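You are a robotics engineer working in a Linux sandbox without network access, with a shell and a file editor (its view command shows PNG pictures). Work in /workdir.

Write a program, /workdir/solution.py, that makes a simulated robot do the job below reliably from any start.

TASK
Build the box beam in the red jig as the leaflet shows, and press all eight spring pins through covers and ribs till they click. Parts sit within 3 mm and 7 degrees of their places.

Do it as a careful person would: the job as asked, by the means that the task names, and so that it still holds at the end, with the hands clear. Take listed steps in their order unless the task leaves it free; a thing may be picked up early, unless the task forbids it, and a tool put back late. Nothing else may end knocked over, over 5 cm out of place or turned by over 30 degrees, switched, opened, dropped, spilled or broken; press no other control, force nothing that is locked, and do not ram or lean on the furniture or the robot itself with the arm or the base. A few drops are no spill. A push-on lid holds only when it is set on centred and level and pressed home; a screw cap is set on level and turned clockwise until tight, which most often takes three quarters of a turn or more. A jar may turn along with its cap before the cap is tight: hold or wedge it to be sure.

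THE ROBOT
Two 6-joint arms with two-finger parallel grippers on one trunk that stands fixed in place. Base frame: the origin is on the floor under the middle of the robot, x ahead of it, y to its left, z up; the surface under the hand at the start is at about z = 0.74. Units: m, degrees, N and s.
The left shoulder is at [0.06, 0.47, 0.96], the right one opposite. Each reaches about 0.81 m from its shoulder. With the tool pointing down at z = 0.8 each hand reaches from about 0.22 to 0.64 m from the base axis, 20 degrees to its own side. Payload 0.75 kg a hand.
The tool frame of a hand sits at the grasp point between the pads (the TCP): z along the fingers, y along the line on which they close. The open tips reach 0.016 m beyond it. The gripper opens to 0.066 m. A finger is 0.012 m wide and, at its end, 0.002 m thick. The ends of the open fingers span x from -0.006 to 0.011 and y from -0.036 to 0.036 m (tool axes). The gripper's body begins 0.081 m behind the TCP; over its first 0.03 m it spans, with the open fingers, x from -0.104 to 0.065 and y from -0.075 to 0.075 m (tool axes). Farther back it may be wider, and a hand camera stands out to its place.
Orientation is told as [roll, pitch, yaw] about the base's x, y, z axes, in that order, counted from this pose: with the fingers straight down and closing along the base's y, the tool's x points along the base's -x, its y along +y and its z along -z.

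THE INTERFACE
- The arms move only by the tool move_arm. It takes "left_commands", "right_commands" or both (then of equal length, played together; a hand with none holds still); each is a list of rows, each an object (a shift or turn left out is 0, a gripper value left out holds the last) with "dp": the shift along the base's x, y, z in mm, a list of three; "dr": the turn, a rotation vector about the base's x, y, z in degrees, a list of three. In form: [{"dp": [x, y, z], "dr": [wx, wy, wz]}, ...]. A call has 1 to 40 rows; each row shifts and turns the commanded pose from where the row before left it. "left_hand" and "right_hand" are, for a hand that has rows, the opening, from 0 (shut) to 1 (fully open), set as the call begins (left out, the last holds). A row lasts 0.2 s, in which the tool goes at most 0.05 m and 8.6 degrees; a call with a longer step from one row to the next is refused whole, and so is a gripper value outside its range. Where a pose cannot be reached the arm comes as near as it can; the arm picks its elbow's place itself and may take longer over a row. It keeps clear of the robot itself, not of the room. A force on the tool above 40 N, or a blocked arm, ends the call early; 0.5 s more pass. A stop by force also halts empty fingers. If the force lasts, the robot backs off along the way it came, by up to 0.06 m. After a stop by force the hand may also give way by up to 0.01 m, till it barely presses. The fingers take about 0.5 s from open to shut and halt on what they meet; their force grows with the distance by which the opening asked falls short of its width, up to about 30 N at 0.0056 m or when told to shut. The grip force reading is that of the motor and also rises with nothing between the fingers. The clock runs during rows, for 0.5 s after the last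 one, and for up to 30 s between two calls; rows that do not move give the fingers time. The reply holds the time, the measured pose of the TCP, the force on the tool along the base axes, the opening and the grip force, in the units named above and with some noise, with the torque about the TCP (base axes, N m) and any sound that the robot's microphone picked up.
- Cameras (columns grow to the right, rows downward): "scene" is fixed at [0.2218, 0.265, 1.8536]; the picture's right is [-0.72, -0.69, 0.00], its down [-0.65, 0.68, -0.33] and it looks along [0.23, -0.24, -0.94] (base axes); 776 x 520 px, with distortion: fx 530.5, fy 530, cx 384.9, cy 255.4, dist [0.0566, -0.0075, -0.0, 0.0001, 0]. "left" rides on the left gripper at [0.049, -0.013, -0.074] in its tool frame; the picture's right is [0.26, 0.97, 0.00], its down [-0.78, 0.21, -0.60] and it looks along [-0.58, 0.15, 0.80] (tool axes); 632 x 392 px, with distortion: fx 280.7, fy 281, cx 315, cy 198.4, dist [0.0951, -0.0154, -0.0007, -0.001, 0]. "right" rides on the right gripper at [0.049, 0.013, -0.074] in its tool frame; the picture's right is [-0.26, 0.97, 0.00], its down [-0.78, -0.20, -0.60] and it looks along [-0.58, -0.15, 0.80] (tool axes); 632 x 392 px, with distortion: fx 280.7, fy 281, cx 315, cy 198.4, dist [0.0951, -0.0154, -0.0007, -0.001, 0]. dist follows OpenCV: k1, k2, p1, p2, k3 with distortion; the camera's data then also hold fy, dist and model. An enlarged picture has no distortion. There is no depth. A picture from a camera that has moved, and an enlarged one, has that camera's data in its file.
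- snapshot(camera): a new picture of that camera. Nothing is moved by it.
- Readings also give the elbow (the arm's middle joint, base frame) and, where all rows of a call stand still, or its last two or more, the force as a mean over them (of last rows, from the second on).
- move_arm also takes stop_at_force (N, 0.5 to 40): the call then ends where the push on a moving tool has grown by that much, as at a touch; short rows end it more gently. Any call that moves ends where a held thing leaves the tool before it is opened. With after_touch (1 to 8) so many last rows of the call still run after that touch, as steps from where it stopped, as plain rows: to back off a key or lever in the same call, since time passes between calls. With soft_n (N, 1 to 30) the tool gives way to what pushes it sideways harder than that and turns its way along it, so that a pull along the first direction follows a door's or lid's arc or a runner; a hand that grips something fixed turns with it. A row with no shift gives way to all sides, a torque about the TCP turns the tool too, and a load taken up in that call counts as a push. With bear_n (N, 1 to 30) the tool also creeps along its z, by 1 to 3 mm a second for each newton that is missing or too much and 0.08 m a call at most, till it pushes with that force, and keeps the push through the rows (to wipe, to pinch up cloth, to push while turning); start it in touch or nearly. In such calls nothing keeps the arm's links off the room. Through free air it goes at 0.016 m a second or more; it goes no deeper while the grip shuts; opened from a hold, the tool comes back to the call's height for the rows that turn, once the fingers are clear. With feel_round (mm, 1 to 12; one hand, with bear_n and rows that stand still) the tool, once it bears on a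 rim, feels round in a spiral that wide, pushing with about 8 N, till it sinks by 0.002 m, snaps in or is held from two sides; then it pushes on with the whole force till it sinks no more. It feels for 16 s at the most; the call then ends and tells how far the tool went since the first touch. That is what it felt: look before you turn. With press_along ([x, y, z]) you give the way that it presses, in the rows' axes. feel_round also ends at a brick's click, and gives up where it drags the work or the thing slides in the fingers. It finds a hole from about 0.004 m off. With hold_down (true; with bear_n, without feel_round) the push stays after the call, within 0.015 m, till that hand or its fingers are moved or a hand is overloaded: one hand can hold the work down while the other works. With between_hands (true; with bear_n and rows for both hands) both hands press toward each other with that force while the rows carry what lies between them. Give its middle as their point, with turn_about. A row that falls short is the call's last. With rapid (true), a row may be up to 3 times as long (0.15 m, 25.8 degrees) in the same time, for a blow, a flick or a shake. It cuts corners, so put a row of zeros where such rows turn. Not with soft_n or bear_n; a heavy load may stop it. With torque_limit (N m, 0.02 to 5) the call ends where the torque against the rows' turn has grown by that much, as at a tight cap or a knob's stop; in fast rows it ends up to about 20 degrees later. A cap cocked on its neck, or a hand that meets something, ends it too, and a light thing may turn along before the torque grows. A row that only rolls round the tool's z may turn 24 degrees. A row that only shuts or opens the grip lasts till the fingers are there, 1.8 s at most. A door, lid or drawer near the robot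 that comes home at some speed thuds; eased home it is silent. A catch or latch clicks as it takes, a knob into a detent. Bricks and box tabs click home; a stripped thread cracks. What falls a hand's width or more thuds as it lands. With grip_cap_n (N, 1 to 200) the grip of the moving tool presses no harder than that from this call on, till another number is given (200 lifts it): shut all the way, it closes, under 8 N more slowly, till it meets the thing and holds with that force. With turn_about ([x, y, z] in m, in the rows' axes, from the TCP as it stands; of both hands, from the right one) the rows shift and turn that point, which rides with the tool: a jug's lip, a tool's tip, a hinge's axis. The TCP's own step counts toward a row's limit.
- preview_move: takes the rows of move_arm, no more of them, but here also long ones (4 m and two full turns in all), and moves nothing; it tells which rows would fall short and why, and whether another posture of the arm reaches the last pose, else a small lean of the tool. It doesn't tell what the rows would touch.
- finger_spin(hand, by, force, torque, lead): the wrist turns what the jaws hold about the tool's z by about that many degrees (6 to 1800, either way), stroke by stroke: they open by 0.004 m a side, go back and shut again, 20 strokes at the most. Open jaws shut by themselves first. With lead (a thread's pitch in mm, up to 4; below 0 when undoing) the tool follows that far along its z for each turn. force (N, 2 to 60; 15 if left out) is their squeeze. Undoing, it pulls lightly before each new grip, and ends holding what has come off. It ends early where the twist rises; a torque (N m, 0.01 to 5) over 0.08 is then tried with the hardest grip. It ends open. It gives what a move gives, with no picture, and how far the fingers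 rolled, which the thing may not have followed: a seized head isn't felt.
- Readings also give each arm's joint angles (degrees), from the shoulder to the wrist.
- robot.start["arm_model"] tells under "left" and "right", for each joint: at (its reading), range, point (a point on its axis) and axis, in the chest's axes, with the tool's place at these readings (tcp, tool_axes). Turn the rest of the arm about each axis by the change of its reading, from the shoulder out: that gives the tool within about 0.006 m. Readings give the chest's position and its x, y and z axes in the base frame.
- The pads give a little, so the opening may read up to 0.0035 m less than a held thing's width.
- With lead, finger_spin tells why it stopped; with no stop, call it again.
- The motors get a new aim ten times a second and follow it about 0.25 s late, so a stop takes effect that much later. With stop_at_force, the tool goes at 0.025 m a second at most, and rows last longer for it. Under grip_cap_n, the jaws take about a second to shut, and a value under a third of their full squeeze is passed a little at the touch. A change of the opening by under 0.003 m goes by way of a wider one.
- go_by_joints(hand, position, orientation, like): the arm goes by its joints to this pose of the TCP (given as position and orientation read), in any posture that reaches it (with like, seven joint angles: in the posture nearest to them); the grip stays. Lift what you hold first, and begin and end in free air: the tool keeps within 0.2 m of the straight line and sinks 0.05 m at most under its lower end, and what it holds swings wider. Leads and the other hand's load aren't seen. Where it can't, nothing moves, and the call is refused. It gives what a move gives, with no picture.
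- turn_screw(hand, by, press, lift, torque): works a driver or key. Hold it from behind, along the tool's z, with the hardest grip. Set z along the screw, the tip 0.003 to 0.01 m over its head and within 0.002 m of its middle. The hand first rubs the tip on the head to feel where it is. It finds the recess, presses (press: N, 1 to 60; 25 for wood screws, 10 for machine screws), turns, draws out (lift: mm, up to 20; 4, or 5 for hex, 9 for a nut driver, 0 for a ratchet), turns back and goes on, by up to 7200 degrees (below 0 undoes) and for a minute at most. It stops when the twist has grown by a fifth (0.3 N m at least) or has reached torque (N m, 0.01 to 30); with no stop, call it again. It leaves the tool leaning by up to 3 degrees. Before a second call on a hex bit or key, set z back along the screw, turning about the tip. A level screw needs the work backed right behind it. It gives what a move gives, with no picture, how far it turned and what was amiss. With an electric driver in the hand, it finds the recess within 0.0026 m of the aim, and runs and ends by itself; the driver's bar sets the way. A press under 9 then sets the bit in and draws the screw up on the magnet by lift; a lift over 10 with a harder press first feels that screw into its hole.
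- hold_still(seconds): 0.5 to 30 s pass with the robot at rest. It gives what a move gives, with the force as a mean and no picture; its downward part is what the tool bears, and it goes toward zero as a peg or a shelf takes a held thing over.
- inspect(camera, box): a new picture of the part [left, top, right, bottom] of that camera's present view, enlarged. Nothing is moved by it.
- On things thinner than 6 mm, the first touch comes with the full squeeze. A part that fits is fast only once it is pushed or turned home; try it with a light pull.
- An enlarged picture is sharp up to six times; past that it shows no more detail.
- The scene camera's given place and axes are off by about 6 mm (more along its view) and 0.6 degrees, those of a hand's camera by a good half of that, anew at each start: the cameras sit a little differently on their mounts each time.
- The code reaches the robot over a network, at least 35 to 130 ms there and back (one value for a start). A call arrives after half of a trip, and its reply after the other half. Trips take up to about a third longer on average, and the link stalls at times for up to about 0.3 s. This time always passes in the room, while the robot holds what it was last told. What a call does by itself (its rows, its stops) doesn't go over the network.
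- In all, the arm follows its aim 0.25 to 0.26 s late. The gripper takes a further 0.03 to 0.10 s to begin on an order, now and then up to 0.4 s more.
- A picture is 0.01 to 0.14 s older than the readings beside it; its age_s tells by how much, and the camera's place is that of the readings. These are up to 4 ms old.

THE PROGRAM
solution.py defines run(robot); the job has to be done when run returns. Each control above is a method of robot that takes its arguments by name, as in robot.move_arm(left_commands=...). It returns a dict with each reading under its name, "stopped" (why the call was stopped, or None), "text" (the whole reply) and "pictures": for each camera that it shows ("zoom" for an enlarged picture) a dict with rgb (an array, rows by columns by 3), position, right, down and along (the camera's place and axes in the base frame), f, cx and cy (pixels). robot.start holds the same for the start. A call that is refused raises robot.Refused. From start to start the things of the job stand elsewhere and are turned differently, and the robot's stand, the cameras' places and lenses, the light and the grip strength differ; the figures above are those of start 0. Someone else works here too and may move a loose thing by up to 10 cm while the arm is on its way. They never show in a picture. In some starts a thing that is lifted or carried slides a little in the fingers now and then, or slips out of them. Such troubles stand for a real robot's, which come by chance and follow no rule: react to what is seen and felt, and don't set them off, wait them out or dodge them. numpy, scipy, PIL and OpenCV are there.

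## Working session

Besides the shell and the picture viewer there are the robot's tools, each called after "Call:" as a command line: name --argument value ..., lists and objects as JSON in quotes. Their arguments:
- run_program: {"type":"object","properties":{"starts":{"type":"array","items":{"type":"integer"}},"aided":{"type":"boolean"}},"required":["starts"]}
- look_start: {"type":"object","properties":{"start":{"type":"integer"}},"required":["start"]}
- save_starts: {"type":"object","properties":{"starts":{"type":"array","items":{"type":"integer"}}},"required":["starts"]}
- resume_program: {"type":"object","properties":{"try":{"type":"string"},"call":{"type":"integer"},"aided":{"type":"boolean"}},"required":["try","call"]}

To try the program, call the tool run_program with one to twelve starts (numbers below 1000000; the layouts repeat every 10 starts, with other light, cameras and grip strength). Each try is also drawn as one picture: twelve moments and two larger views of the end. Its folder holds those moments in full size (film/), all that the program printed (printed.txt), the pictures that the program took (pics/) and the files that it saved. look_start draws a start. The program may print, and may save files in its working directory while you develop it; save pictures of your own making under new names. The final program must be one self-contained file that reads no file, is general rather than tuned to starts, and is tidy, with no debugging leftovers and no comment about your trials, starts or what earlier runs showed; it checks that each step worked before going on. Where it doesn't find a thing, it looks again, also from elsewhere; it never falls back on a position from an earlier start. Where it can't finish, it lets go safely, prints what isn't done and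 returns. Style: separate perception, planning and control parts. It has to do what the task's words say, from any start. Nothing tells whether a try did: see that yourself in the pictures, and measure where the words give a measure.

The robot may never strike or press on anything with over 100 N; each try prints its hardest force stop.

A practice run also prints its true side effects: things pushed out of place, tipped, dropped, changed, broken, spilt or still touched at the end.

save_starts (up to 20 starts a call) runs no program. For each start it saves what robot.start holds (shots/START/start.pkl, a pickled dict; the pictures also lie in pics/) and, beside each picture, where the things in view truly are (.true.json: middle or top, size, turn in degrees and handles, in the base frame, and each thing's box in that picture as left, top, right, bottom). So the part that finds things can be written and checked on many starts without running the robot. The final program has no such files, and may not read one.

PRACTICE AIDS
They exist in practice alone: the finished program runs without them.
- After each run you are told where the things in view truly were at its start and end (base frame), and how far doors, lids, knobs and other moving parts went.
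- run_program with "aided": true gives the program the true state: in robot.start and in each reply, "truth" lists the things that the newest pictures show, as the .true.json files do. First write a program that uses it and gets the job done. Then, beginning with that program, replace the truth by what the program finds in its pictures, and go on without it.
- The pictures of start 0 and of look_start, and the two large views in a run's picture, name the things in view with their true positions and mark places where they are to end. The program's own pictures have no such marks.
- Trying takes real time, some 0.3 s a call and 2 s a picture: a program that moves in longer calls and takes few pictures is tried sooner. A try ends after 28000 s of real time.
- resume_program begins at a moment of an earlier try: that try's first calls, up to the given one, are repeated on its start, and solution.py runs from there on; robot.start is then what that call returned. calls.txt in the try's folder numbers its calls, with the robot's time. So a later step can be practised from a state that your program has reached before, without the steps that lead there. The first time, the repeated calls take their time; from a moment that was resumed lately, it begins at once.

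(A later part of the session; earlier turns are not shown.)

```bash
cd /workdir; wc -l src/*.py; cat src/e_planning.py
```

```text
   213 src/a_geometry.py
   207 src/b_shapes.py
   299 src/c1_fitting.py
   318 src/c2_survey.py
   191 src/d_kinematics.py
   671 src/e_planning.py
   257 src/f_arm.py
   339 src/g_cell.py
   377 src/h_skills.py
   166 src/i_job.py
  3038 total


# ======================================================================================
# PLANNING: room for the hand, grasps, and ways from a part's place to its goal
# ======================================================================================

FULL_OPENING, EMPTY_WIDTH = 66.0, 0.45
PLATFORM = box_shape((-200, -620, 700), (190, 620, 835))
FREE_HEIGHT = TABLE + 100
HOVER = 35.0
EASY_TAKING, HARD_TAKING, HOPELESS = 5.0, 9.0, 16.0


@functools.lru_cache(maxsize=None)
def hand_shape(opening, side):
    """The room that a hand takes, in the tool's frame; all but the fingers have some to spare."""
    shape, half = Shape(), opening / 2
    sections = [(16, -3, 8, 0, 2.2), (-34, -19, 19, 3, 21), (-45, -22, 27, 3, 23), (-76, -27, 27, 3, 26)]
    for sign in (1, -1):
        rings = [[(x, sign * (half + y), z) for x, y in rectangle(*sides)] for z, *sides in sections]
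        shape.solids += [np.vstack(rings[:2]), np.vstack(rings[1:])]
    camera = -13 if side == "left" else 13
    for low, high in (((-32, -78, -110), (27, 78, -73)), ((-118, -28, -143), (-55, 28, -87)),
                      ((20, camera - 17, -100), (68, camera + 17, -66)), ((-58, -36, -235), (40, 36, -106))):
        shape.solid(rectangle(low[0], high[0], low[1], high[1]), 2, low[2], high[2])
    return shape


def hand_on_table(opening, side, tool):
    """The hand's shape, and the tool's pose lifted as far as the table would lift it."""
    hand = hand_shape(opening, side)
    return hand, shifted(tool, max(TABLE - carry(tool, hand.corners())[:, 2].min(), 0) * Z)


def depth_in(planes, points):
    """The least distance of the points from the convex solids; below zero inside."""
    if not len(planes) or not len(points):
        return np.inf
    return float((planes[..., :3] @ points.T.astype(np.float32) + planes[..., 3:]).max(1).min())


class Room:
    """What a hand may run into above the table: some shapes, each a (shape, pose)."""

    def __init__(self, things):
        self.things = [(shape, at, inverse(at), carry(at, shape.corners())) for shape, at in things]
        self.low = np.array([corners.min(0) for *_, corners in self.things]).reshape(-1, 3)
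        self.high = np.array([corners.max(0) for *_, corners in self.things]).reshape(-1, 3)

    def clearance(self, shape, at, enough=8.0):
        """How far a shape stays from everything, up to enough."""
        solids = [carry(at, solid) for solid in shape.solids]
        corners, back = np.vstack(solids), inverse(at)
        low, high = (np.array([extreme(solid, 0) for solid in solids]) for extreme in (np.min, np.max))
        meets = ((low[:, None] < self.high + enough) & (high[:, None] > self.low - enough)).all(2)
        least = enough
        for index in np.flatnonzero(meets.any(0)):
            other, there, from_there, _ = self.things[index]
            least = min(least, depth_in(other.planes(), carry(from_there, corners)),
                        depth_in(shape.planes()[meets[:, index]], carry(back @ there, other.ridges())))
        return least


def raised(model, tool, points, height):
    """The tool lifted till these points of it are at that height, and drawn in as far as the reach asks."""
    tool = shifted(tool, max(height - carry(tool, points)[:, 2].min(), 0) * Z)
    inward = -model.outward(tool)
    for _ in range(40):
        if model.joints(tool)[2] > model.linkage.crook + 19:
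            break
        tool = shifted(tool, 4 * inward)
    return tool


def stand_off(model, tool, carried, room, back=40.0):
    """The tool drawn back along its fingers, and lifted till all that it carries is clear: a place to look from."""
    tool = shifted(tool, -back * tool[:3, 2])
    for _ in range(20):
        tool = raised(model, shifted(tool, 5 * Z), np.zeros((1, 3)), 0)
        if all(room.clearance(shape, tool @ at, 15) >= 15 for shape, at in carried):
            break
    return tool


def straight(model, start, end, near):
    steps = int(np.linalg.norm(gap(start, end)) / 30) + 1
    return [model.joints(nudged(start, gap(start, end) * k / steps), near) for k in range(1, steps + 1)]


def plan_path(model, q, goal, carried, room):
    """Joint angles that lead to the goal: straight if it is near, else over the things.

    Carried is what rides on the tool, each a (shape, pose).
    """
    points = np.vstack([carry(at, shape.corners()) for shape, at in carried])
    start, end = model.tool(q), model.joints(goal)
    if np.linalg.norm(gap(start, goal)) < 100 and np.abs(end - q).max() < 30:
        path = straight(model, start, goal, q)
        if all(room.clearance(shape, model.tool(step) @ at, 12) >= 12 for step in path for shape, at in carried):
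            return path
    trials = []
    for height, draw in itertools.product((0, 30, 70, 130), (0, 60, 140)):
        ups = [raised(model, tool, points, FREE_HEIGHT + height) for tool in (start, goal)]
        ins = [shifted(up, draw * unit((model.linkage.shoulder - up[:3, 3]) * [1, 1, 0])) for up in ups]
        first, last = model.joints(ins[0], q), model.joints(ins[1], end)
        between = [model.tool(step) for step in np.linspace(first, last, int(np.abs(last - first).max() / 12) + 3)]
        least = min(min(carry(tool, points)[:, 2].min() - FREE_HEIGHT + 20 for tool in between),
                    min(room.clearance(shape, tool @ at, 25) - 15 for tool in between[1:-1] for shape, at in carried))
        path = straight(model, start, ups[0], q) + [first, last, model.joints(ups[1], end)]
        trials.append((least, path + straight(model, ups[1], goal, end)))
        if least > 9:
            break
    return max(trials, key=lambda trial: trial[0])[1]


def paced(path, top=38.0, gain=9.0):
    """Samples of a path of joint angles, one a row, that gather speed gently and slow down for corners; then a rest."""
    legs = np.diff(path, axis=0) * [10, 10, 9, 5, 5, 5]
    lengths = np.linalg.norm(legs, axis=1) + 1e-6
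    marks, real = np.r_[0, np.cumsum(lengths)], np.flatnonzero(lengths > 0.5)
    bends = np.linalg.norm(np.diff(legs[real] / lengths[real, None], axis=0), axis=1)
    corners, limits = np.r_[0, marks[real[1:]], marks[-1]], gain / np.r_[2, np.maximum(bends, gain / top), 2]
    along, speed = [0.0], 0.0
    while along[-1] < marks[-1]:
        speed = min(top, speed + gain, np.sqrt(limits ** 2 + 2 * gain * np.abs(corners - along[-1] - speed / 2)).min())
        along.append(along[-1] + speed)
    along = np.r_[along[1:], along[-1]] * marks[-1] / along[-1]
    return np.column_stack([np.interp(along, marks, angles) for angles in path.T])


def stance(model, target, tilt, swing, roll):
    """The rotation of a tool near the target that tilts away from the shoulder, is swung aside, and is rolled."""
    away = target - model.linkage.shoulder
    return about_z(np.degrees(np.arctan2(away[1], away[0])) + swing) @ about_y(-tilt) @ POINTING_DOWN @ about_z(roll)


def viewpoint(model, target, distance, tilt, swing, roll, high=0.0):
    """A tool pose whose camera faces the target, or has it high in its picture, over the fingers."""
    rotation = stance(model, target, tilt, swing, roll)
    camera = pose(rotation=rotation) @ inverse(model.fingers)
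    tool = pose(target - distance * unit(camera[:3, 2] - high * camera[:3, 1]) - camera[:3, 3], rotation)
    return raised(model, tool, hand_shape(FULL_OPENING, model.side).corners(), FREE_HEIGHT)


def best_view(model, target, distances, room, dislike):
    """The easiest free tool pose whose camera faces the target. Dislike gives a cost for the direction of the sight."""
    choices = []
    for distance, *angles in itertools.product(distances, range(0, 76, 15), range(-40, 41, 20), (-150, 150, 0)):
        tool = viewpoint(model, target, distance, *angles, 0.3)
        camera = tool @ inverse(model.fingers)
        sight = target - camera[:3, 3]
        if angle_between(sight, camera[:3, 2] - 0.3 * camera[:3, 1]) < 12 and sight[2] < -0.3 * distance:
            cost = model.strain(model.joints(tool)) + np.linalg.norm(sight) / 200 + dislike(unit(sight))
            choices.append((cost, len(choices), tool))
    hand = hand_shape(FULL_OPENING, model.side)
    return next((tool for cost, _, tool in sorted(choices) if cost < 9 and room.clearance(hand, tool, 40) >= 40), None)


class Grasp:
    """A pinch of a part: the tool's pose in the part's frame, the pinched point and the width between the pads.

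    A grasp that isn't fine only serves to move the part to another place on the table.
    The fingers may come up to the twist off square, and turn the part as they shut.
    """

    def __init__(self, tool, point, width, cost=0.0, fine=True, twist=0):
        self.tool, self.point, self.width = tool, np.array(point, float), width
        self.cost, self.fine, self.twist = cost, fine, twist

    def matches(self, width):
        return max(self.width - 4, EMPTY_WIDTH) < width < self.width + 3


def both_ways(*values):
    return [0] + [sign * value for value in values for sign in (1, -1)]


TILTS = both_ways(15, 25, 32, 37, 42, 47, 52, 58)


def fan(points, closing, up, width, floor, tilts=TILTS, **traits):
    """Pinches at some (point, cost), from above and tilted about the closing line, with the camera on either side.

    The fingers pass the point as far as they can while their lowest corner sinks no more than floor below it.
    """
    grasps = []
    for (point, cost), tilt, flip in itertools.product(points, tilts, (1, -1)):
        toward, slope = -turn(tilt * closing) @ up, np.radians(abs(tilt))
        across = np.cross(flip * closing, toward)
        depth = min((floor - 5.5 * np.sin(slope)) / np.cos(slope), 8.0)
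        tool = pose(point + (depth - 16) * toward - 2.5 * across, np.c_[across, flip * closing, toward])
        grasps.append(Grasp(tool, point, width, cost, **traits))
    return grasps


rough = functools.partial(fan, fine=False)


def side_on(grasps):
    """Adds a cost to those pinches in which the hand's camera would look along the part's z axis."""
    for grasp in grasps:
        grasp.cost += 1.5 * unit(carry(grasp.tool, (49, 0, -74)) - grasp.point)[2] ** 4
    return grasps


GRASPS = {
    CHANNEL: fan([((x, 0, 30), (x / 10) ** 2) for x in both_ways(10, 18)], Y, Z, 54, 12),
    RIB: fan([((0, y, 34), (y / 14) ** 2) for y in both_ways(8, 15)], X, Z, 18, 9, twist=15),
    BAFFLE: fan([((0, y, z), (y / 25) ** 2 + (z < 55) * 0.2) for y in both_ways(10, 19) for z in (57, 46)], X, Z, 2, 8),
    COVER: fan([((x, 0, 11), (x / 28) ** 2) for x in both_ways(15, 30, 45)], Y, Z, 15, 7, twist=46),
    PIN: side_on(fan([((0, 0, 29), 0), ((0, 0, 32), 0.5), ((0, 0, 23), 0.3)], Y, -X, 12, 5.4, twist=58)),
}
ROUGH_GRASPS = {
    RIB: rough([((0, y, 38.5), 1) for y in both_ways(6)], X, Z, 18, 9, TILTS[5:], twist=42)
    + rough([((3, y, z), 0.5) for y in both_ways(15) for z in (0.8, 37)], Z, X, 2, 8, twist=52)
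    + rough([((-8, 0, 34), 3)], Y, Z, 60, 9)
    + rough([((2, 0, 37), 1)], Y, X, 49, 5.5)
    + rough([((-8, 0, 16), 1)], Y, -X, 49, 9)
    + rough([((-8, 0, 12), 2)], Y, -Z, 49, 8)
    + rough([((0, y, 4), abs(y) / 10) for y in both_ways(12)], X, -Z, 18, 9, twist=15)
    + [grasp for up in (X, -X) for grasp in rough([((0, y, 19), 1) for y in both_ways(12)], Z, up, 38, 7.5)],
    BAFFLE: [grasp for up in (X, -X) for grasp in rough([((0, 0, 18), 1)], Y, up, 49, 1.5, TILTS[:5])]
    + rough([((0, y, 8), 1) for y in both_ways(12)], X, -Z, 2, 8)
    + [grasp for side in (1, -1) for grasp in rough([((0, 20 * side, z), 1) for z in (15, 35, 55)], X, side * Y, 2, 8)],
    COVER: rough([((x, 0, 1), 1 + (x / 28) ** 2) for x in both_ways(15, 30)], Y, -Z, 49, 8, twist=12),
    PIN: rough([((0, 0, 38), 2)], Y, -X, 14, 5.4, twist=36) + rough([((0, 0, 16), 2)], Y, -X, 12, 5.4, twist=36)
    + [grasp for side in (1, -1)
       for grasp in rough([((0, 1.5 * side, PIN_LENGTH / 2), 1.5)], Z, -X, PIN_LENGTH, 5.4,
                          side * np.array(TILTS[1::2]))],
}
SIDE_GRASPS = {
    RIB: [grasp for side in (1, -1) for points, closing, width in (([(0, 34), (0, 4)], X, 18), ([(-8, 19)], X, 2),
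                                                                   ([(0, 19)], Z, 38), ([(3, 37), (3, 0.8)], Z, 2))
          for grasp in rough([((x, 17 * side, z), 1.5) for x, z in points], closing, side * Y, width, 6)],
    COVER: rough([((x, 0, 4), 1 + (x / 28) ** 2) for x in both_ways(15, 45)], Y, Z, 49, 4)
    + [grasp for side in (1, -1)
       for grasp in rough([((x, 19 * side, 1), 1 + (x / 28) ** 2) for x in both_ways(15, 45)], Z, side * Y, 2, 6)
       + rough([((54 * side, 0, 11), 3)], Y, side * X, 15, 8)],
}
SPARES = (20, 12, 7)
TWISTS = {
    RIB: [(skew, 0) for skew in both_ways(15, 30, 42, 52)],
    COVER: [(skew, 0) for skew in both_ways(12, 24, 36, 46)],
    PIN: [(skew, roll) for roll in both_ways(14, 26, 36) for skew in both_ways(12, 24, 36, 48, 58)
          if abs(skew) < 30 or not roll],
}


class Reach:
    """What each grasp of a part costs one arm at each of some poses. Crowding is looked into only when asked.

    With twists there is one pose, and the hand comes skewed about the upright and rolled about the part's z axis
    by each of these pairs of angles; the closing fingers then turn the part square.
    """

    def __init__(self, model, kind, grasps, poses, room, spares, lift=HOVER * Z, twists=((0, 0),), held=False):
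        self.model, self.kind, self.grasps, self.room, self.spares, self.held = model, kind, grasps, room, spares, held
        self.poses, self.twists = np.repeat(poses, len(twists), 0), np.tile(twists, (len(poses), 1))
        self.tools = self.poses[:, None] @ np.array([grasp.tool for grasp in grasps])
        pivots = carry(poses[0], [grasp.point for grasp in grasps])
        for place in np.flatnonzero(self.twists.any(1)):
            rotation = about_z(self.twists[place, 0]) @ turn(self.twists[place, 1] * poses[0][:3, 2])
            self.tools[place, :, :3] = rotation @ self.tools[place, :, :3]
            self.tools[place, :, :3, 3] += pivots - pivots @ rotation.T
        lifted = pose(lift) @ self.tools
        self.cost = (model.strain(model.joints(self.tools)) + model.strain(model.joints(lifted))) / 2
        self.cost += ((self.twists != 0) + (self.twists / [24, 15]) ** 2).sum(1, keepdims=True)
        self.cost[np.abs(self.twists).max(1, keepdims=True) > [grasp.twist for grasp in grasps]] = np.inf
        self.cost += (np.maximum(np.degrees(np.arccos(-self.tools[..., 2, 2].clip(-1, 1))) - 52, 0) / 8) ** 2
        floor = TABLE - 2 - 3 * held - np.abs(self.twists[:, 1:]) / 25
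        for width in {grasp.width for grasp in grasps}:
            corners = hand_shape(width, model.side).corners()
            lowest = (self.tools[..., 2, :3] @ corners.T).min(-1) + self.tools[..., 2, 3]
< truncated lines 286-429 >
...g[one, two] += ((12 - least) / 6) ** 2 if least > 4 else np.inf
        tried.add((one, two))


def meeting_spots(kind):
    """Poses in which a part can be held out between the arms, and a cost for not being upright."""
    ups = [up for up in itertools.product((0, 1, -1), repeat=3) if any(up)]
    leans = [turn(unit(np.cross(up, Z) + 1e-6 * X) * angle_between(up, Z)) for up in ups]
    spots = [shifted(pose(rotation=about_z(yaw) @ lean) @ pose(-kind.centre), (x, y, 920))
             for lean in leans for yaw in range(0, 360, 30) for x, y in ((340, 0), (400, 50), (400, -50))]
    return spots, np.array([0.7 * (spot[2, 2] < 0.9) + 3 * (kind is not BAFFLE) for spot in spots])


def pressing_move(models, at, room):
    """The best pinch of a standing pin's plunger in which the fingers' lowest corners bear on its collar."""
    collar, grasps, moves = PIN_COLLAR * Z, [], []
    for grasp in fan([(collar, 0)], Y, Z, 7, 0)[2:]:
        corner = min(([x, 0, 16] for x in (-2.5, 7.5)), key=lambda corner: grasp.tool[2, :3] @ corner)
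        tool = shifted(grasp.tool, collar - carry(grasp.tool, corner))
        grasps.append(Grasp(tool, collar, 7, (angle_between(tool[:3, 2], -Z) / 40) ** 2))
    poses = [at @ level_pose((0, 0, 0), yaw) for yaw in range(0, 180, 12)]
    for model in models:
        reach = Reach(model, PIN, grasps, poses, room, (14, 9), 15 * Z, held=True)
        index, cost = reach.easiest()
        if np.isfinite(cost):
            moves.append(Move(cost, reach, index, at))
            moves[-1].approach = inverse(at) @ reach.tools[reach.cost[:, index].argmin(), index]
    return min(moves, key=Move.rank, default=None)


class Push:
    """A push with shut fingers: the tool's pose at its beginning, its way, and where the part should end.

    It has a cost of its own, and that of getting hold of the part afterwards.
    """

    def __init__(self, own, afterwards, side, approach, way, outcome):
        self.own, self.afterwards = own, afterwards
        self.side, self.approach, self.way, self.outcome = side, approach, way, outcome

    def cost(self):
        return self.own + self.afterwards


def pushed(kind, at, room, contact, way):
    """Where a part goes if a fingertip that touches it at a point goes a level way; None if it would jam.

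    A pin doesn't swing round the fingertip as the others do: it rolls on, in a wide arc round its thinner end.
    """
    inertia = (np.ptp(kind.shape.corners(), axis=0) ** 2).sum() / 16
    contact = carry(inverse(at), contact)
    for step in [way / 6] * 6:
        middle = kind.middle(at)
        lever = (carry(at, contact) - middle) * [1, 1, 0]
        slide = step if kind is PIN else (inertia * step + lever * (lever @ step)) / (inertia + lever @ lever)
        spin = np.cross(at[:3, 2], slide) * Z / 220 if kind is PIN else np.cross(lever, slide) / inertia
        at = pose(middle + slide, turn(np.degrees(spin))) @ shifted(at, -middle)
    asides = [0 * way] + [length * about_z(angle) @ unit(way) for length in (3, 7) for angle in (0, 45, -45, 90, -90)]
    ends = (shifted(at, aside) for aside in asides)
    return next((end for end in ends if room.clearance(kind.shape, end, 1) > -0.5), None)


def pushing_tools(model, contact):
    """Poses of the shut hand in which its fingertips are over a point, and as low as that point."""
    rotations = np.array([stance(model, contact, tilt, swing, roll) for tilt in (0, 12, 22, 30, 37, 43, 49, 55)
                          for swing in range(-60, 61, 15) if tilt or not swing for roll in range(-150, 151, 30)])
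    tips = hand_shape(0, model.side).solids[0][:4] @ rotations.transpose(0, 2, 1)
    return np.array([pose(contact - [*tip.mean(0)[:2], tip[:, 2].min()], rotation)
                     for tip, rotation in zip(tips, rotations)])


def push_start(model, kind, at, room, contact, way):
    """The best pose of the shut hand beside a point of a part from which it can go that way, and its cost."""
    hand, own, tools = hand_shape(0, model.side), Room([(kind.shape, at)]), pushing_tools(model, contact)
    costs = sum(model.strain(model.joints(pose(by) @ tools)) for by in (-8 * unit(way), way, HOVER * Z)) / 3
    costs[(tools[:, 2, :3] @ hand.corners().T).min(1) + tools[:, 2, 3] < TABLE] = np.inf
    choices = [(np.inf, 0, None)]
    for k in [k for k in np.argsort(costs + np.arange(len(tools)) / 400)[:90] if costs[k] < 9]:
        starts = (shifted(tools[k], -back * unit(way)) for back in (4, 6, 9, 13, 18))
        start = next((start for start in starts
                      if all(own.clearance(hand, shifted(start, rise * Z), 2) > 1.2 for rise in (0, 8, 20))), None)
        if start is None:
            continue
        extremes = np.array([shifted(start, by) for by in (-2 * Z, HOVER * Z, way + 4 * unit(way))])
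        least, strain = 4, model.strain(model.joints(extremes))
        for by in (0 * Z, 8 * Z, 20 * Z, way / 2, way, way + 8 * Z):
            least = min(least, room.clearance(hand, shifted(start, by), 4)) if least > 0.5 else 0
        if least > 0.5 and np.isfinite(strain).all():
            choices.append((strain.mean() / 2 + (4 - least) ** 2 / 4, k, start))
            if least > 3 or len(choices) > 8:
                break
    cost, _, start = min(choices)
    return cost, start


def pushing_points(kind, at):
    """Points round a part's foot, each with a direction in which it can be pushed there."""
    corners, points = carry(at, kind.shape.corners()), []
    if kind is PIN:
        along, middle = unit(at[:3, 2] * [1, 1, 0]), np.r_[kind.middle(at)[:2], corners[:, 2].min()]
        return ([(middle + 2 * along - 6 * across, across) for across in (np.cross(Z, along), np.cross(along, Z))]
                + [(middle - PIN_LENGTH / 2 * end, about_z(swing) @ end)
                   for end in (along, -along) for swing in (0, 22, -22)])
    outline = np.insert(cv2.convexHull(corners[:, :2].astype(np.float32))[:, 0], 2, corners[:, 2].min(), axis=1)
    for a, b in zip(outline, np.roll(outline, -1, 0)):
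        for point in np.linspace(a, b, int(np.linalg.norm(b - a) / 10) + 3)[1:-1]:
            if all(np.linalg.norm(point - other) > 0.12 * np.ptp(outline, axis=0).max() for other, _ in points):
                points.append((point, unit(np.cross(Z, b - a))))
    return [(point, about_z(swing) @ inward) for point, inward in points for swing in (0, 25, -25)]


def push_options(models, kind, at, room, table_edge):
    """For each point and direction the push of the best length, as (point, way, outcome); the most promising first."""
    options = []
    for contact, direction in pushing_points(kind, at):
        outcomes = []
        for length in (12, 22, 35, 55):
            outcome = pushed(kind, at, room, contact, length * direction)
            if outcome is None or abs(gap(at, outcome)[5]) > 65 or kind.middle(outcome)[0] < table_edge + 40:
                break
            sources = takings(models, kind, outcome, room, twisted=False)
            ease = min(min((source.cost + source.own).min() for source in sources), HOPELESS)
            outcomes.append((ease - room.clearance(kind.shape, outcome, 20) / 4 + length / 30, length, outcome))
        options += [(score, contact, length * direction, outcome) for score, length, outcome in sorted(outcomes)[:1]]
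    return [option[1:] for option in sorted(options, key=lambda option: option[0])]


def freeing_push(models, kind, at, room, table_edge, tried=0, further=1):
    """A push after which, or after further ones, a part can be taken well. Once some were tried, others are chosen."""
    pushes, tall = [], np.ptp(carry(at, kind.shape.corners())[:, 2]) > 10
    for contact, way, outcome in push_options(models, kind, at, room, table_edge):
        for model, height in itertools.product(models, (1.5, 5, 8)[:1 + 2 * tall]):
            cost, start = push_start(model, kind, at, room, contact + height * Z, way)
            if start is not None:
                ends = (pushed(kind, at, room, contact, share * way) for share in (0.75, 1.2))
                costs = [np.inf if end is None else taking_cost(models, kind, end, room, HOPELESS) for end in ends]
                pushes.append(Push(cost + height / 10, np.minimum(costs, HOPELESS).mean(), model.side,
                                   inverse(at) @ start, way + 4 * unit(way), outcome))
                break
        if len(pushes) >= 8 + tried or sum(push.cost() < 3 for push in pushes) > tried:
            break
    pushes.sort(key=Push.cost)
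    for push in pushes[:4] if pushes and further and pushes[0].cost() > 8 else []:
        following = freeing_push(models, kind, push.outcome, room, table_edge, 0, further - 1)
        push.afterwards = min(push.afterwards, following.cost() + 1 if following else np.inf)
    return sorted(pushes, key=Push.cost)[tried % len(pushes)] if pushes else None


def free_table(room, nearest):
    """Places on the near part of the table, from that x on, and how far each lies from the things round it."""
    places = np.array([(x, y) for x in np.arange(nearest, 520, 22) for y in range(-396, 397, 22)])
    free = np.full(len(places), 200.0)
    for shape, _, _, corners in room.things:
        if shape is not PLATFORM:
            outline = cv2.convexHull(corners[:, :2].astype(np.float32))
            free = np.minimum(free, [-cv2.pointPolygonTest(outline, tuple(place), True) for place in places])
    return places, free


def table_spots(kind, room, table_edge):
    """Poses in which a part can be set down on free table, and a cost for being near other things."""
    radius = np.linalg.norm(carry(kind.rests[0], kind.shape.corners())[:, :2], axis=1).max()
    places, free = free_table(room, table_edge + radius + 15)
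    costs = (np.maximum(radius + 45 - free, 0) / 30) ** 2 + (places[:, 0] < table_edge + radius + 30) * 0.2
    chosen = []
    for k in np.argsort(costs + np.abs(places[:, 1]) / 300):
        if free[k] > 0.7 * radius + 12 and all(np.linalg.norm(places[k] - places[j]) > 30 for j in chosen):
            chosen.append(k)
    spots = [(level_pose((*places[k], TABLE), yaw) @ kind.rests[0], costs[k], free[k] > radius + 10)
             for k in chosen[:36] for yaw in range(0, 360 // len(kind.twins), 18)]
    spots = [(at, cost) for at, cost, roomy in spots if roomy or room.clearance(kind.shape, at, 10) >= 10]
    return [at for at, _ in spots], np.array([cost for _, cost in spots])


def dropping_tool(model, room, table_edge):
    """The hand pointing down, with its fingertips just over the freest part of the table that it reaches with ease."""
    places, free = free_table(room, table_edge + 60)
    tools = np.array([pose((*place, TABLE + 17), POINTING_DOWN) for place in places])
    strain = model.strain(model.joints(pose(50 * Z) @ tools))
    return tools[np.argmin(strain - np.minimum(free, places[:, 0] - table_edge - 30).clip(None, 90) / 10)]


def stands_in_hole(at, home):
    return np.linalg.norm((at - home)[:2, 3]) < 3 and at[2, 3] - home[2, 3] < 11 and angle_between(at[:3, 2], Z) < 12


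def sunk(at, home):
    """Whether a pin is deeper in its hole than it gets without being pressed."""
    return np.linalg.norm((at - home)[:2, 3]) < 6 and at[2, 3] - home[2, 3] < 5.5


class Goal:
    """A part's place in the beam: the poses that fill it, and how far above them the part first meets the rest."""

    def __init__(self, kind, in_channel, rise):
        self.kind, self.in_channel, self.rise = kind, in_channel, rise

    def filled(self, channel):
        return self.kind.shape, channel @ self.in_channel

    def poses(self, channel):
        turns = [level_pose((0, 0, 0), yaw) for yaw in range(0, 360, 12)] if self.kind is PIN else self.kind.twins
        return [channel @ self.in_channel @ twin for twin in turns]


class Planner:
    """Finds the first carry of the cheapest way that takes a part to its goal.

    If other goals come first, the part is laid ready for the time when their parts are in the room too.
    """

    def __init__(self, models, goal, earlier_goals, channel, shapes, table_edge):
        self.models, self.goal, self.kind, self.table_edge = models, goal, goal.kind, table_edge
        self.room, self.later_room = Room(shapes), Room(shapes + [other.filled(channel) for other in earlier_goals])
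        self.poses, self.due = goal.poses(channel), not earlier_goals
        self.ends = [self.end(model, GRASPS[self.kind]) for model in models]

    def end(self, model, grasps, held=False):
        """The grasps at the goal. A cover is rolled toward the far wall there, which takes more reach."""
        lift = (self.goal.rise + 12) * Z + 18 * X * (self.kind is COVER)
        return Reach(model, self.kind, grasps, self.poses, self.later_room, (4,), lift, held=held)

    def from_table(self, at, failures):
        sources = takings(self.models, self.kind, at, self.room, failures)
        moves = [direct_move(source, self.end(source.model, source.grasps)) for source in sources * self.due]
        return self.best(sources, list(filter(None, moves)))

    def from_hand(self, model, grasp):
        source = Reach(model, self.kind, [grasp], self.poses[:1], self.room, (4,), held=True)
        source.cost[:], source.openings[0, 0] = 0, None
        move = self.due and direct_move(source, self.end(model, [grasp], held=True))
        return move if move and move.cost < 8 else self.best([source], [move] if move else [])

    def best(self, sources, moves):
        """The best of these moves, and of those that lead to the goal by way of the table or of the other hand."""
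        def limit():
            return min([move.rank() for move in moves], default=60)

        sources = [source for source in sources if np.isfinite(source.easiest()[1])]
        if sources and self.kind is not BAFFLE and limit() > 0.3:
            poses, costs = table_spots(self.kind, self.later_room, self.table_edge)
            takes = [(Reach(end.model, self.kind, end.grasps, poses, self.later_room, (20,)), end)
                     for end in self.ends if poses and np.isfinite(end.cost).any()]
            for source in sources * bool(takes):
                put = Reach(source.model, self.kind, source.grasps, poses, self.room, (20,), held=source.held)
                for take, end in takes:
                    moves += filter(None, [staged_move(source, put, take, end, costs, limit())])
        if self.kind in (RIB, BAFFLE, COVER) and limit() > (0.3 if self.kind is BAFFLE else 6):
            poses, costs = meeting_spots(self.kind)
            for source, end in itertools.product(sources, self.ends):
                if end.model is not source.model:
                    give, take = (Reach(reach.model, self.kind, reach.grasps, poses, Room([]), (20,), 0 * Z)
                                  for reach in (source, end))
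                    moves += filter(None, [handed_move(source, give, take, end, costs, limit())])
        return min(moves, key=Move.rank, default=None)
```

```bash
cd /workdir; cat src/h_skills.py
```

```text
# ======================================================================================
# CONTROL: handling the parts
# ======================================================================================

FINGERTIPS = np.array([2.5, 0, 16])
CHANNEL_STAGES = (13, 4), (10, 4), (0, 11.5)  # heights to aim at on the way down, each with what it may be missed by
WEB_STAGES = (36, 3.5), (27, 4), (21, 4), (17, 4), (8, 3.5), (0, 10.5)
PIN_LEAD = 1.0  # a held pin looks this much farther from its hand's camera than it is
PIN_PROBES = [np.zeros(3)] + [radius * about_z(first + angle)[:, 0] for radius, first in ((2.2, 0), (3.8, 30))
                              for angle in (0, 180, 60, 240, 120, 300)]


class Hands:
    """Picks parts up, passes them on, sets them down and builds them in. A step that fails raises a Setback."""

    def __init__(self, bench):
        self.bench = bench

    def visit(self, thing, side, approach, opening):
        """Brings a hand near a part that lies about, for a close look. Gives the arm and how far the part was off."""
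        bench, arm, before = self.bench, self.bench.summon(side), thing.at
        lookout = stand_off(arm.model, shifted(thing.at @ approach, 10 * Z), arm.carried(opening), bench.room())
        arm.travel(lookout, bench.room(), opening)
        view = arm.look()
        for stand in bench.of(PIN_STAND):
            if Room([(stand.kind.shape, stand.at)]).clearance(thing.kind.shape, thing.at, 25) < 25:
                bench.recognise(view, stand)
        if not bench.recognise(view, thing):
            bench.refute(thing)
            raise Setback(f"the {thing.kind.name} is not where it was")
        thing.sighted = True
        return arm, gap(before, thing.at)

    def reach_down(self, arm, tool, opening, thing, width=0):
        """Lowers the fingers beside a part of some width. If the table would stop one, they close in on the way."""
        landing = (hand_on_table(opening, arm.side, tool)[1] - tool)[2, 3]
        complaint = f"the fingers don't get down beside the {thing.kind.name}"
        arm.glide(shifted(tool, HOVER * Z), shifted(tool, (landing + 11) * Z), opening=opening)
        arm.lower(tool, FINGERTIPS, (landing + 4, landing * (landing > 3)), 3 + landing * (landing <= 3), complaint)
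        if landing > 3:
            arm.grip(min(width + 7, opening))
            arm.lower(tool, FINGERTIPS, (1,), landing + 3, complaint)

    def pick_up(self, thing, move):
        """Takes a part. Leaves it if a close look shows that the planned grasp won't do."""
        arm, surprise = self.visit(thing, move.side, move.approach, move.opening)
        room = self.bench.room(thing)
        if np.linalg.norm(surprise[3:]) > 30 or not move.still_fits(arm.model, thing.kind, thing.at, room):
            return
        tool, thing.haunts = thing.at @ move.approach, [thing.at]
        self.reach_down(arm, tool, move.opening, thing, move.grasp.width)
        self.close_on(arm, thing, move.grasp, move.twist.any() or not move.grasp.fine)
        arm.glide(shifted(arm.tool, HOVER * Z))
        self.check_hold(arm, arm.look())

    def push(self, thing, push):
        """Slides a part over the table with the shut fingers."""
        known, (arm, surprise) = thing.sighted, self.visit(thing, push.side, push.approach, 40)
        if np.linalg.norm(surprise) > (6 if known else 1):
            return
        tool, thing.pushes = thing.at @ push.approach, thing.pushes + 1
        self.reach_down(arm, tool, 0, thing)
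        arm.glide(shifted(tool, push.way), free=False)
        arm.step_to(shifted(tool, push.way), FINGERTIPS, 0, free=False)
        arm.glide(shifted(arm.tool, HOVER * Z - 4 * unit(push.way)), free=False)
        before, thing.at, thing.state, thing.sighted = thing.at, push.outcome, "loose", False
        self.bench.survey()
        thing.failures = thing.failures + 1 if thing.kind.resemble(before, thing.at) else 0

    def close_on(self, arm, thing, grasp, any_hold=False):
        """Shuts the fingers on a part, which turns and shifts it to lie square between them.

        They shut gently at first on a pin, which a hard pinch in the wrong place would shoot away; if they stall,
        they may be dragging on the table and are raised a little.
        Any hold may be kept on a part that is hard to get at: it serves to bring the part to a better place.
        """
        opening = arm.opening
        for force in (5, 8, 10, 12) * (thing.kind is PIN):
            if arm.width > grasp.width + 3:
                if force > 8:
                    arm.nudge(0.7 * Z, free=False)
                arm.grip(0, force)
        in_hand = inverse(arm.tool) @ thing.at
        sound = thing.kind is not PIN or grasp.width - 1.7 < arm.width < grasp.width + 3
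        if sound:
            arm.grip(0)
        width = arm.width
        if not (sound and grasp.matches(width)):
            if any_hold and arm.holds_something():
                arm.hold(thing, in_hand, Grasp(grasp.tool, grasp.point, width, fine=False))
            else:
                arm.grip(opening)
            raise Setback(f"the fingers shut to {width:.0f} mm on the {thing.kind.name}")
        closing, pinched = in_hand[:3, :3] @ grasp.tool[:3, 1], carry(in_hand, grasp.point)
        square = turn(unit(np.cross(closing, Y)) * angle_between(closing, Y))
        arm.hold(thing, pose(pinched * [1, 0, 1], square) @ shifted(in_hand, -pinched), grasp)

    def check_hold(self, arm, view):
        """Sees how the part sits in the fingers now; tells how far it has slid or swung."""
        thing = arm.load
        spreads = [thing.slip_doubt(arm.tool, *slip) for slip in ((0.6, 0.8, 0.6), (3, 6, 2), (8, 25, 4))]
        screens = [(other.kind.shape, other.at) for other in self.bench.of(None, "set")]
        expected = arm.tool @ thing.in_hand
        fit = likeliest_fit([view], thing.kind, expected, spreads, screens)
        if not (fit.shows(thing.kind, expected) and arm.holds_something()):
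            raise Setback(f"the {thing.kind.name} is not seen in the fingers")
        slide = gap(expected, fit.at)
        thing.at, thing.in_hand = fit.at, inverse(arm.tool) @ fit.at
        return max(np.linalg.norm(slide[:3]), np.linalg.norm(slide[3:]))

    def let_go(self, arm, state):
        """Opens the fingers as far as there is room, and lifts the hand off the part."""
        thing, room = arm.load, self.bench.room()
        thing.at, thing.state, arm.load = arm.tool @ thing.in_hand, state, None
        openings = [min(thing.grasp.width + spare, FULL_OPENING) for spare in SPARES + (4,)]
        tools = [shifted(arm.tool, rise * Z) for rise in (0, 10, 24)]
        roomy = [opening for opening in openings
                 if all(room.clearance(hand_shape(opening, arm.side), tool, 2) > 1.5 for tool in tools)]
        arm.grip((roomy + openings[-1:])[0])
        self.withdraw(arm)

    def withdraw(self, arm):
        above = raised(arm.model, shifted(arm.tool, HOVER * Z), np.zeros((1, 3)), 0)
        arm.glide(above, stand_off(arm.model, above, arm.carried(), self.bench.room(), 25))

    def set_down(self, arm, destination):
        """Puts the held part on the table. Keeps it if it turns out to have slipped far."""
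        thing = arm.load
        arm.travel(shifted(destination @ inverse(thing.in_hand), HOVER * Z), self.bench.room())
        if self.check_hold(arm, arm.look()) > 5:
            return
        tool, point = destination @ inverse(thing.in_hand), thing.kind.middle(thing.in_hand)
        arm.glide(shifted(tool, 22 * Z), shifted(tool, 9 * Z))
        arm.step_to(tool, point, 3)
        arm.step_to(tool, point, -1, free=False)
        self.let_go(arm, "loose")
        thing.at = shifted(destination, (thing.kind.middle(thing.at) - thing.kind.middle(destination)) * [1, 1, 0])
        thing.failures = 0

    def discard(self, arm):
        """Lowers a part onto free table, however it sits in the fingers, and lets it go."""
        tool = dropping_tool(arm.model, self.bench.room(), self.bench.table_edge)
        arm.travel(shifted(tool, 75 * Z), self.bench.room())
        for height in range(66, 0, -7):
            arm.step_to(tool, FINGERTIPS, height, free=False)
            if arm.height(tool, FINGERTIPS) > height + 3.5:
                break
        self.let_go(arm, "lost")

    def back_off(self, arm):
        """After a setback: lifts the hand clear, and sees whether it still holds its part. A stuck part is let go."""
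        if arm.load and not arm.holds_something():
            thing, arm.load = arm.load, None
            thing.at, thing.state = arm.tool @ thing.in_hand, "lost"
            thing.haunts.append(thing.at)
        try:
            arm.glide(raised(arm.model, arm.tool, np.zeros((1, 3)), arm.tool[2, 3] + 45), free=False)
        except Setback:
            if not (arm.load and "force" in str(arm.reply["stopped"])):
                raise
            self.let_go(arm, "lost")
        if arm.load:
            try:
                self.check_hold(arm, arm.look())
            except Setback:
                self.discard(arm)

    def hand_over(self, giver, move):
        """Holds the part out; the other hand looks at it, comes along its fingers and takes it."""
        bench, thing, taker = self.bench, giver.load, self.bench.other(giver)
        giver.travel(move.destination @ inverse(thing.in_hand), bench.room())
        self.check_hold(giver, giver.look())
        tool, opening = thing.at @ move.taker.approach, min(thing.grasp.width + 16, FULL_OPENING)
        taker.travel(shifted(tool, -90 * tool[:3, 2]), bench.room_for(taker), move.taker.opening)
        try:
            taker.glide(shifted(tool, -45 * tool[:3, 2]))
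            screens = [(fingers_shape(giver.width), giver.tool)]
            fit = fit_shape([taker.look()], thing.kind.shape, thing.at, doubt(3, 1), screens)
            if fit.support < 0.35:
                raise Setback(f"the {taker.side} hand doesn't see the {thing.kind.name} that is held out")
            thing.at, tool = fit.at, fit.at @ move.taker.approach
            taker.glide(shifted(tool, -25 * tool[:3, 2]), tool)
            taker.nudge(taker.miss(tool, 16 * Z))
            self.close_on(taker, thing, move.taker.grasp)
            giver.load = None
            giver.grip(opening)
        finally:
            idle = taker if giver.load else giver
            idle.glide(shifted(idle.tool, -90 * idle.tool[:3, 2]))
            bench.park(idle)
        self.check_hold(taker, taker.look())

    def look_across(self, holder, destination):
        """The other hand looks at a part that is held over its place, from a side that the holder's camera lacks.

        Gives the pose to aim at, which makes up for what the holder's camera has got wrong.
        """
        bench, thing, other = self.bench, holder.load, self.bench.other(holder)
        tool = best_view(other.model, thing.kind.middle(thing.at), (240, 300, 380), bench.room_for(other),
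                         lambda sight: 5 * (1 - abs(sight @ holder.tool[:3, 1])))
        if tool is None:
            return destination
        other.travel(tool, bench.room_for(other), FULL_OPENING)
        holder.take(other.reply)
        thing.at = holder.tool @ thing.in_hand
        view = bench.true_up(other.look(), destination)
        close = other.look(view.box_round(thing.kind.shape, thing.at, 3))
        close.camera = view.camera
        bench.park(other)
        slip = thing.slip_doubt(holder.tool, 4, 8, 1.0)
        spread = slip + doubt(0.6, 0.3) + doubt_along(thing.at[:3, 3] - close.camera[:3, 3], 3)
        fit = fit_shape([close], thing.kind.shape, thing.at, spread, [(fingers_shape(holder.width), holder.tool)])
        if not fit.shows(thing.kind):
            return destination
        return destination @ inverse(nudged(thing.at, slip @ np.linalg.solve(spread, gap(thing.at, fit.at)))) @ thing.at

    def aim_at(self, arm, aim, leeway=4.0):
        """Looks at the held part and at the beam; gives a pose in the beam as this arm has to aim at it."""
        view = arm.look()
        if self.check_hold(arm, view) > leeway:
            raise Setback(f"the {arm.load.kind.name} has slid in the fingers")
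        return self.bench.seen_place(view, aim)

    def build_in(self, arm, goal, destination):
        """Puts the held part in its place. Keeps it if it turns out to have slipped far."""
        bench, thing = self.bench, arm.load
        above, thing.haunts[1:] = shifted(destination @ inverse(thing.in_hand), (goal.rise + 10) * Z), [destination]
        arm.travel(stand_off(arm.model, above, arm.carried(), bench.room(), 25), bench.room())
        view = arm.look()
        if self.check_hold(arm, view) > 5:
            return
        place, aim, arm.sounds = bench.seen_place(view, destination), destination, []
        if thing.kind is BAFFLE or thing.kind is not CHANNEL and thing.failures % 2:
            aim = self.look_across(arm, destination)
        elif thing.kind is PIN:
            aim = shifted(destination, PIN_LEAD * unit((destination - view.camera)[:3, 3] * [1, 1, 0]))
        insert = {COVER: self.slip_in, PIN: self.plug_in}.get(thing.kind, self.lower_in)
        insert(arm, goal, place @ inverse(destination) @ aim, aim)
        self.let_go(arm, "perched")
        self.check_set(arm, thing, destination, by_sight=thing.kind is not PIN)

    def lower_in(self, arm, goal, place, aim):
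        """Lowers a channel, rib or baffle between its guides, which take it the last bit of the way.

        Ears are kept to the near side of their notches, since an arm that bears on something slides outward.
        """
        thing = arm.load
        near = -1.8 * aim[:3, 0] * (aim[:3, 0] @ arm.model.outward(arm.tool))
        within, stages = (3.0, CHANNEL_STAGES) if thing.kind is CHANNEL else (1.0, WEB_STAGES)
        arm.line_up(place @ inverse(thing.in_hand), thing.in_hand[:3, 3], goal.rise + 3, within)
        tool, foot = self.aim_at(arm, aim) @ inverse(thing.in_hand), thing.in_hand[:3, 3]
        for height, leeway in stages:
            if arm.height(tool, foot) > height + 1:
                arm.step_to(shifted(tool, near * (height > 15)), foot, height, free=False)
            for force in (5, 8, 11):
                if arm.height(tool, foot) > height + leeway:
                    arm.press(force)
                    self.aim_at(arm, aim)
                    tool = shifted(tool, -arm.miss(tool, foot) * [1, 1, 0])
            if arm.height(tool, foot) > height + leeway:
                raise Setback(f"the {thing.kind.name} is held up, {arm.height(tool, foot):.0f} mm short")

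    def slip_in(self, arm, goal, place, aim):
        """A cover has no lead-in. It goes in askew and leans on the farther baffle, then on the far wall.

        That way the shoulder keeps turning one way, and the sagging arm is pushed into the corner, not out of it.
        """
        thing, away = arm.load, aim[:3, 3] - arm.linkage.shoulder
        far_end, far_side = (unit(axis * [1, 1, 0]) * np.sign(axis @ away) for axis in aim[:3, :2].T)

        def askew(along, across, pitch, roll):
            step = np.r_[along * far_end + across * far_side, np.cross(Z, pitch * far_end + roll * far_side)]
            return nudged(place, step) @ inverse(thing.in_hand)

        arm.line_up(askew(-3, -3, 5, 0), thing.in_hand[:3, 3], goal.rise + 12, 1.5)
        place, foot = self.aim_at(arm, aim), thing.in_hand[:3, 3]
        arm.lower(askew(-3, -3, 5, 0), foot, (34, 29), 2.5, "the cover doesn't get past the first baffle")
        arm.lower(askew(0.8, -3, 5, 0), foot, (25, 19), 2.5, "the cover doesn't get past the second baffle")
        arm.glide(shifted(askew(0, -3, 0, 6), 13 * Z), free=False)
        place, foot = self.aim_at(arm, aim), thing.in_hand[:3, 3]
        arm.lower(askew(0, -3, 0, 6), foot, (9.5, 6), 1.8, "the cover doesn't get past the far wall")
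        arm.lower(askew(0, 3.5, 0, 6), foot, (4.5, 2.5), 3.5, "the cover doesn't get down on the ribs")

    def plug_in(self, arm, goal, place, aim):
        """Probes for the hole with the pin's tip, then presses the pin in. A pin that stays out isn't let go."""
        thing = arm.load
        for offset in PIN_PROBES[:7 + 6 * (thing.failures > 1)]:
            arm.line_up(shifted(place, offset) @ inverse(thing.in_hand), thing.in_hand[:3, 3], goal.rise + 4, 0.8)
            place = self.aim_at(arm, aim)
            probe, tip = shifted(place, offset) @ inverse(thing.in_hand), thing.in_hand[:3, 3]
            arm.step_to(probe, tip, goal.rise + 1)
            arm.step_to(probe, tip, goal.rise - 3, free=False)
            arm.press(4)
            arm.press(8)
            if arm.height(probe, tip) < goal.rise - 3:
                break
        else:
            raise Setback("the pin doesn't find its hole")
        with contextlib.suppress(Setback):
            self.press_in(arm, probe, tip, (11, 14, 17))
        if not ("snap" in arm.sounds or self.may_have_locked(arm, place)):
            raise Setback("the pin doesn't go in")

    def may_have_locked(self, arm, place):
        """Whether the held pin may be so deep in its hole that lifting it would pull the beam apart."""
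        try:
            self.check_hold(arm, arm.look())
        except Setback:
            return True
        return sunk(arm.load.at, place)

    def press_in(self, arm, home, point, forces):
        """Bears down on a pin ever harder, till it snaps or a point of the tool has passed its home place."""
        begin = arm.miss(home, point)
        try:
            for force in forces:
                if "snap" in arm.sounds or arm.height(home, point) < -2:
                    break
                if np.linalg.norm((arm.miss(home, point) - begin)[:2]) > 2 + force / 5:
                    raise Setback("the pin slides aside")
                arm.press(force)
        finally:
            arm.press(0)

    def press_home(self, thing, destination):
        """Pinches the plunger of a pin that stands in its hole, draws it upright, and bears down on its collar."""
        bench = self.bench
        move = pressing_move([arm.model for arm in bench.arms], destination, bench.room(thing))
        if move is None:
            raise Setback("no hand gets at the standing pin")
        arm, standing = bench.summon(move.side), thing.at[2, 3] - destination[2, 3]
        above = shifted(destination @ move.approach, (standing + 10) * Z)
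        arm.travel(stand_off(arm.model, above, arm.carried(move.opening), bench.room(), 25), bench.room(), move.opening)
        home = bench.seen_place(arm.look(), destination) @ move.approach
        point = carry(inverse(move.approach), move.grasp.point)
        lean = (carry(thing.at, PIN_COLLAR * Z) - carry(destination, PIN_COLLAR * Z)) * [1, 1, 0]
        over, arm.sounds = shifted(home, lean), []
        arm.line_up(over, point, standing + 10, 1.2)
        arm.lower(over, point, (standing + 5, standing + 1.5), 3, "the fingers don't get down beside the plunger")
        arm.grip(0)
        try:
            if not arm.holds_something():
                thing.state = "lost"
                raise Setback("the fingers miss the plunger")
            if np.linalg.norm(lean) > 2:
                arm.step_to(home, point, standing + 1, free=False)
            self.press_in(arm, home, point, (8, 11, 14, 17, 20, 24))
        finally:
            arm.grip(move.opening)
        self.withdraw(arm)
        self.check_set(arm, thing, destination)

    def check_set(self, arm, thing, destination, by_sight=True):
        """Looks from two sides, or three if in doubt, whether a part that was let go sits in its place.

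        A pin that has snapped is home. A silent one that only looks home is pressed once more before it counts.
        """
        bench, kind = self.bench, thing.kind
        if kind is PIN and "snap" in arm.sounds:
            thing.at, thing.state = destination, "set"
            return
        views, spreads = [bench.true_up(arm.look(), destination)], [doubt(0.6, 0.8), doubt(3, 5), doubt(8, 15)]
        for _ in range(2):
            view = bench.look_at(kind.middle(destination), 45, views)
            views += [bench.true_up(view, destination)] if view else []
            fit = likeliest_fit(views, kind, destination, spreads, bench.shapes(thing))
            if fit.shows(kind) and kind.agree(fit.at, destination):
                break
        if not fit.shows(kind) or bench.occupied(thing, fit.at):
            thing.state = "lost"
            raise Setback(f"the {kind.name} is not seen in its place")
        if not (by_sight and kind.agree(fit.at, destination)):
            thing.at = fit.at
            raise Setback(f"the {kind.name} isn't home")
        thing.at, thing.state = fit.at if kind is CHANNEL else destination, "set"
```

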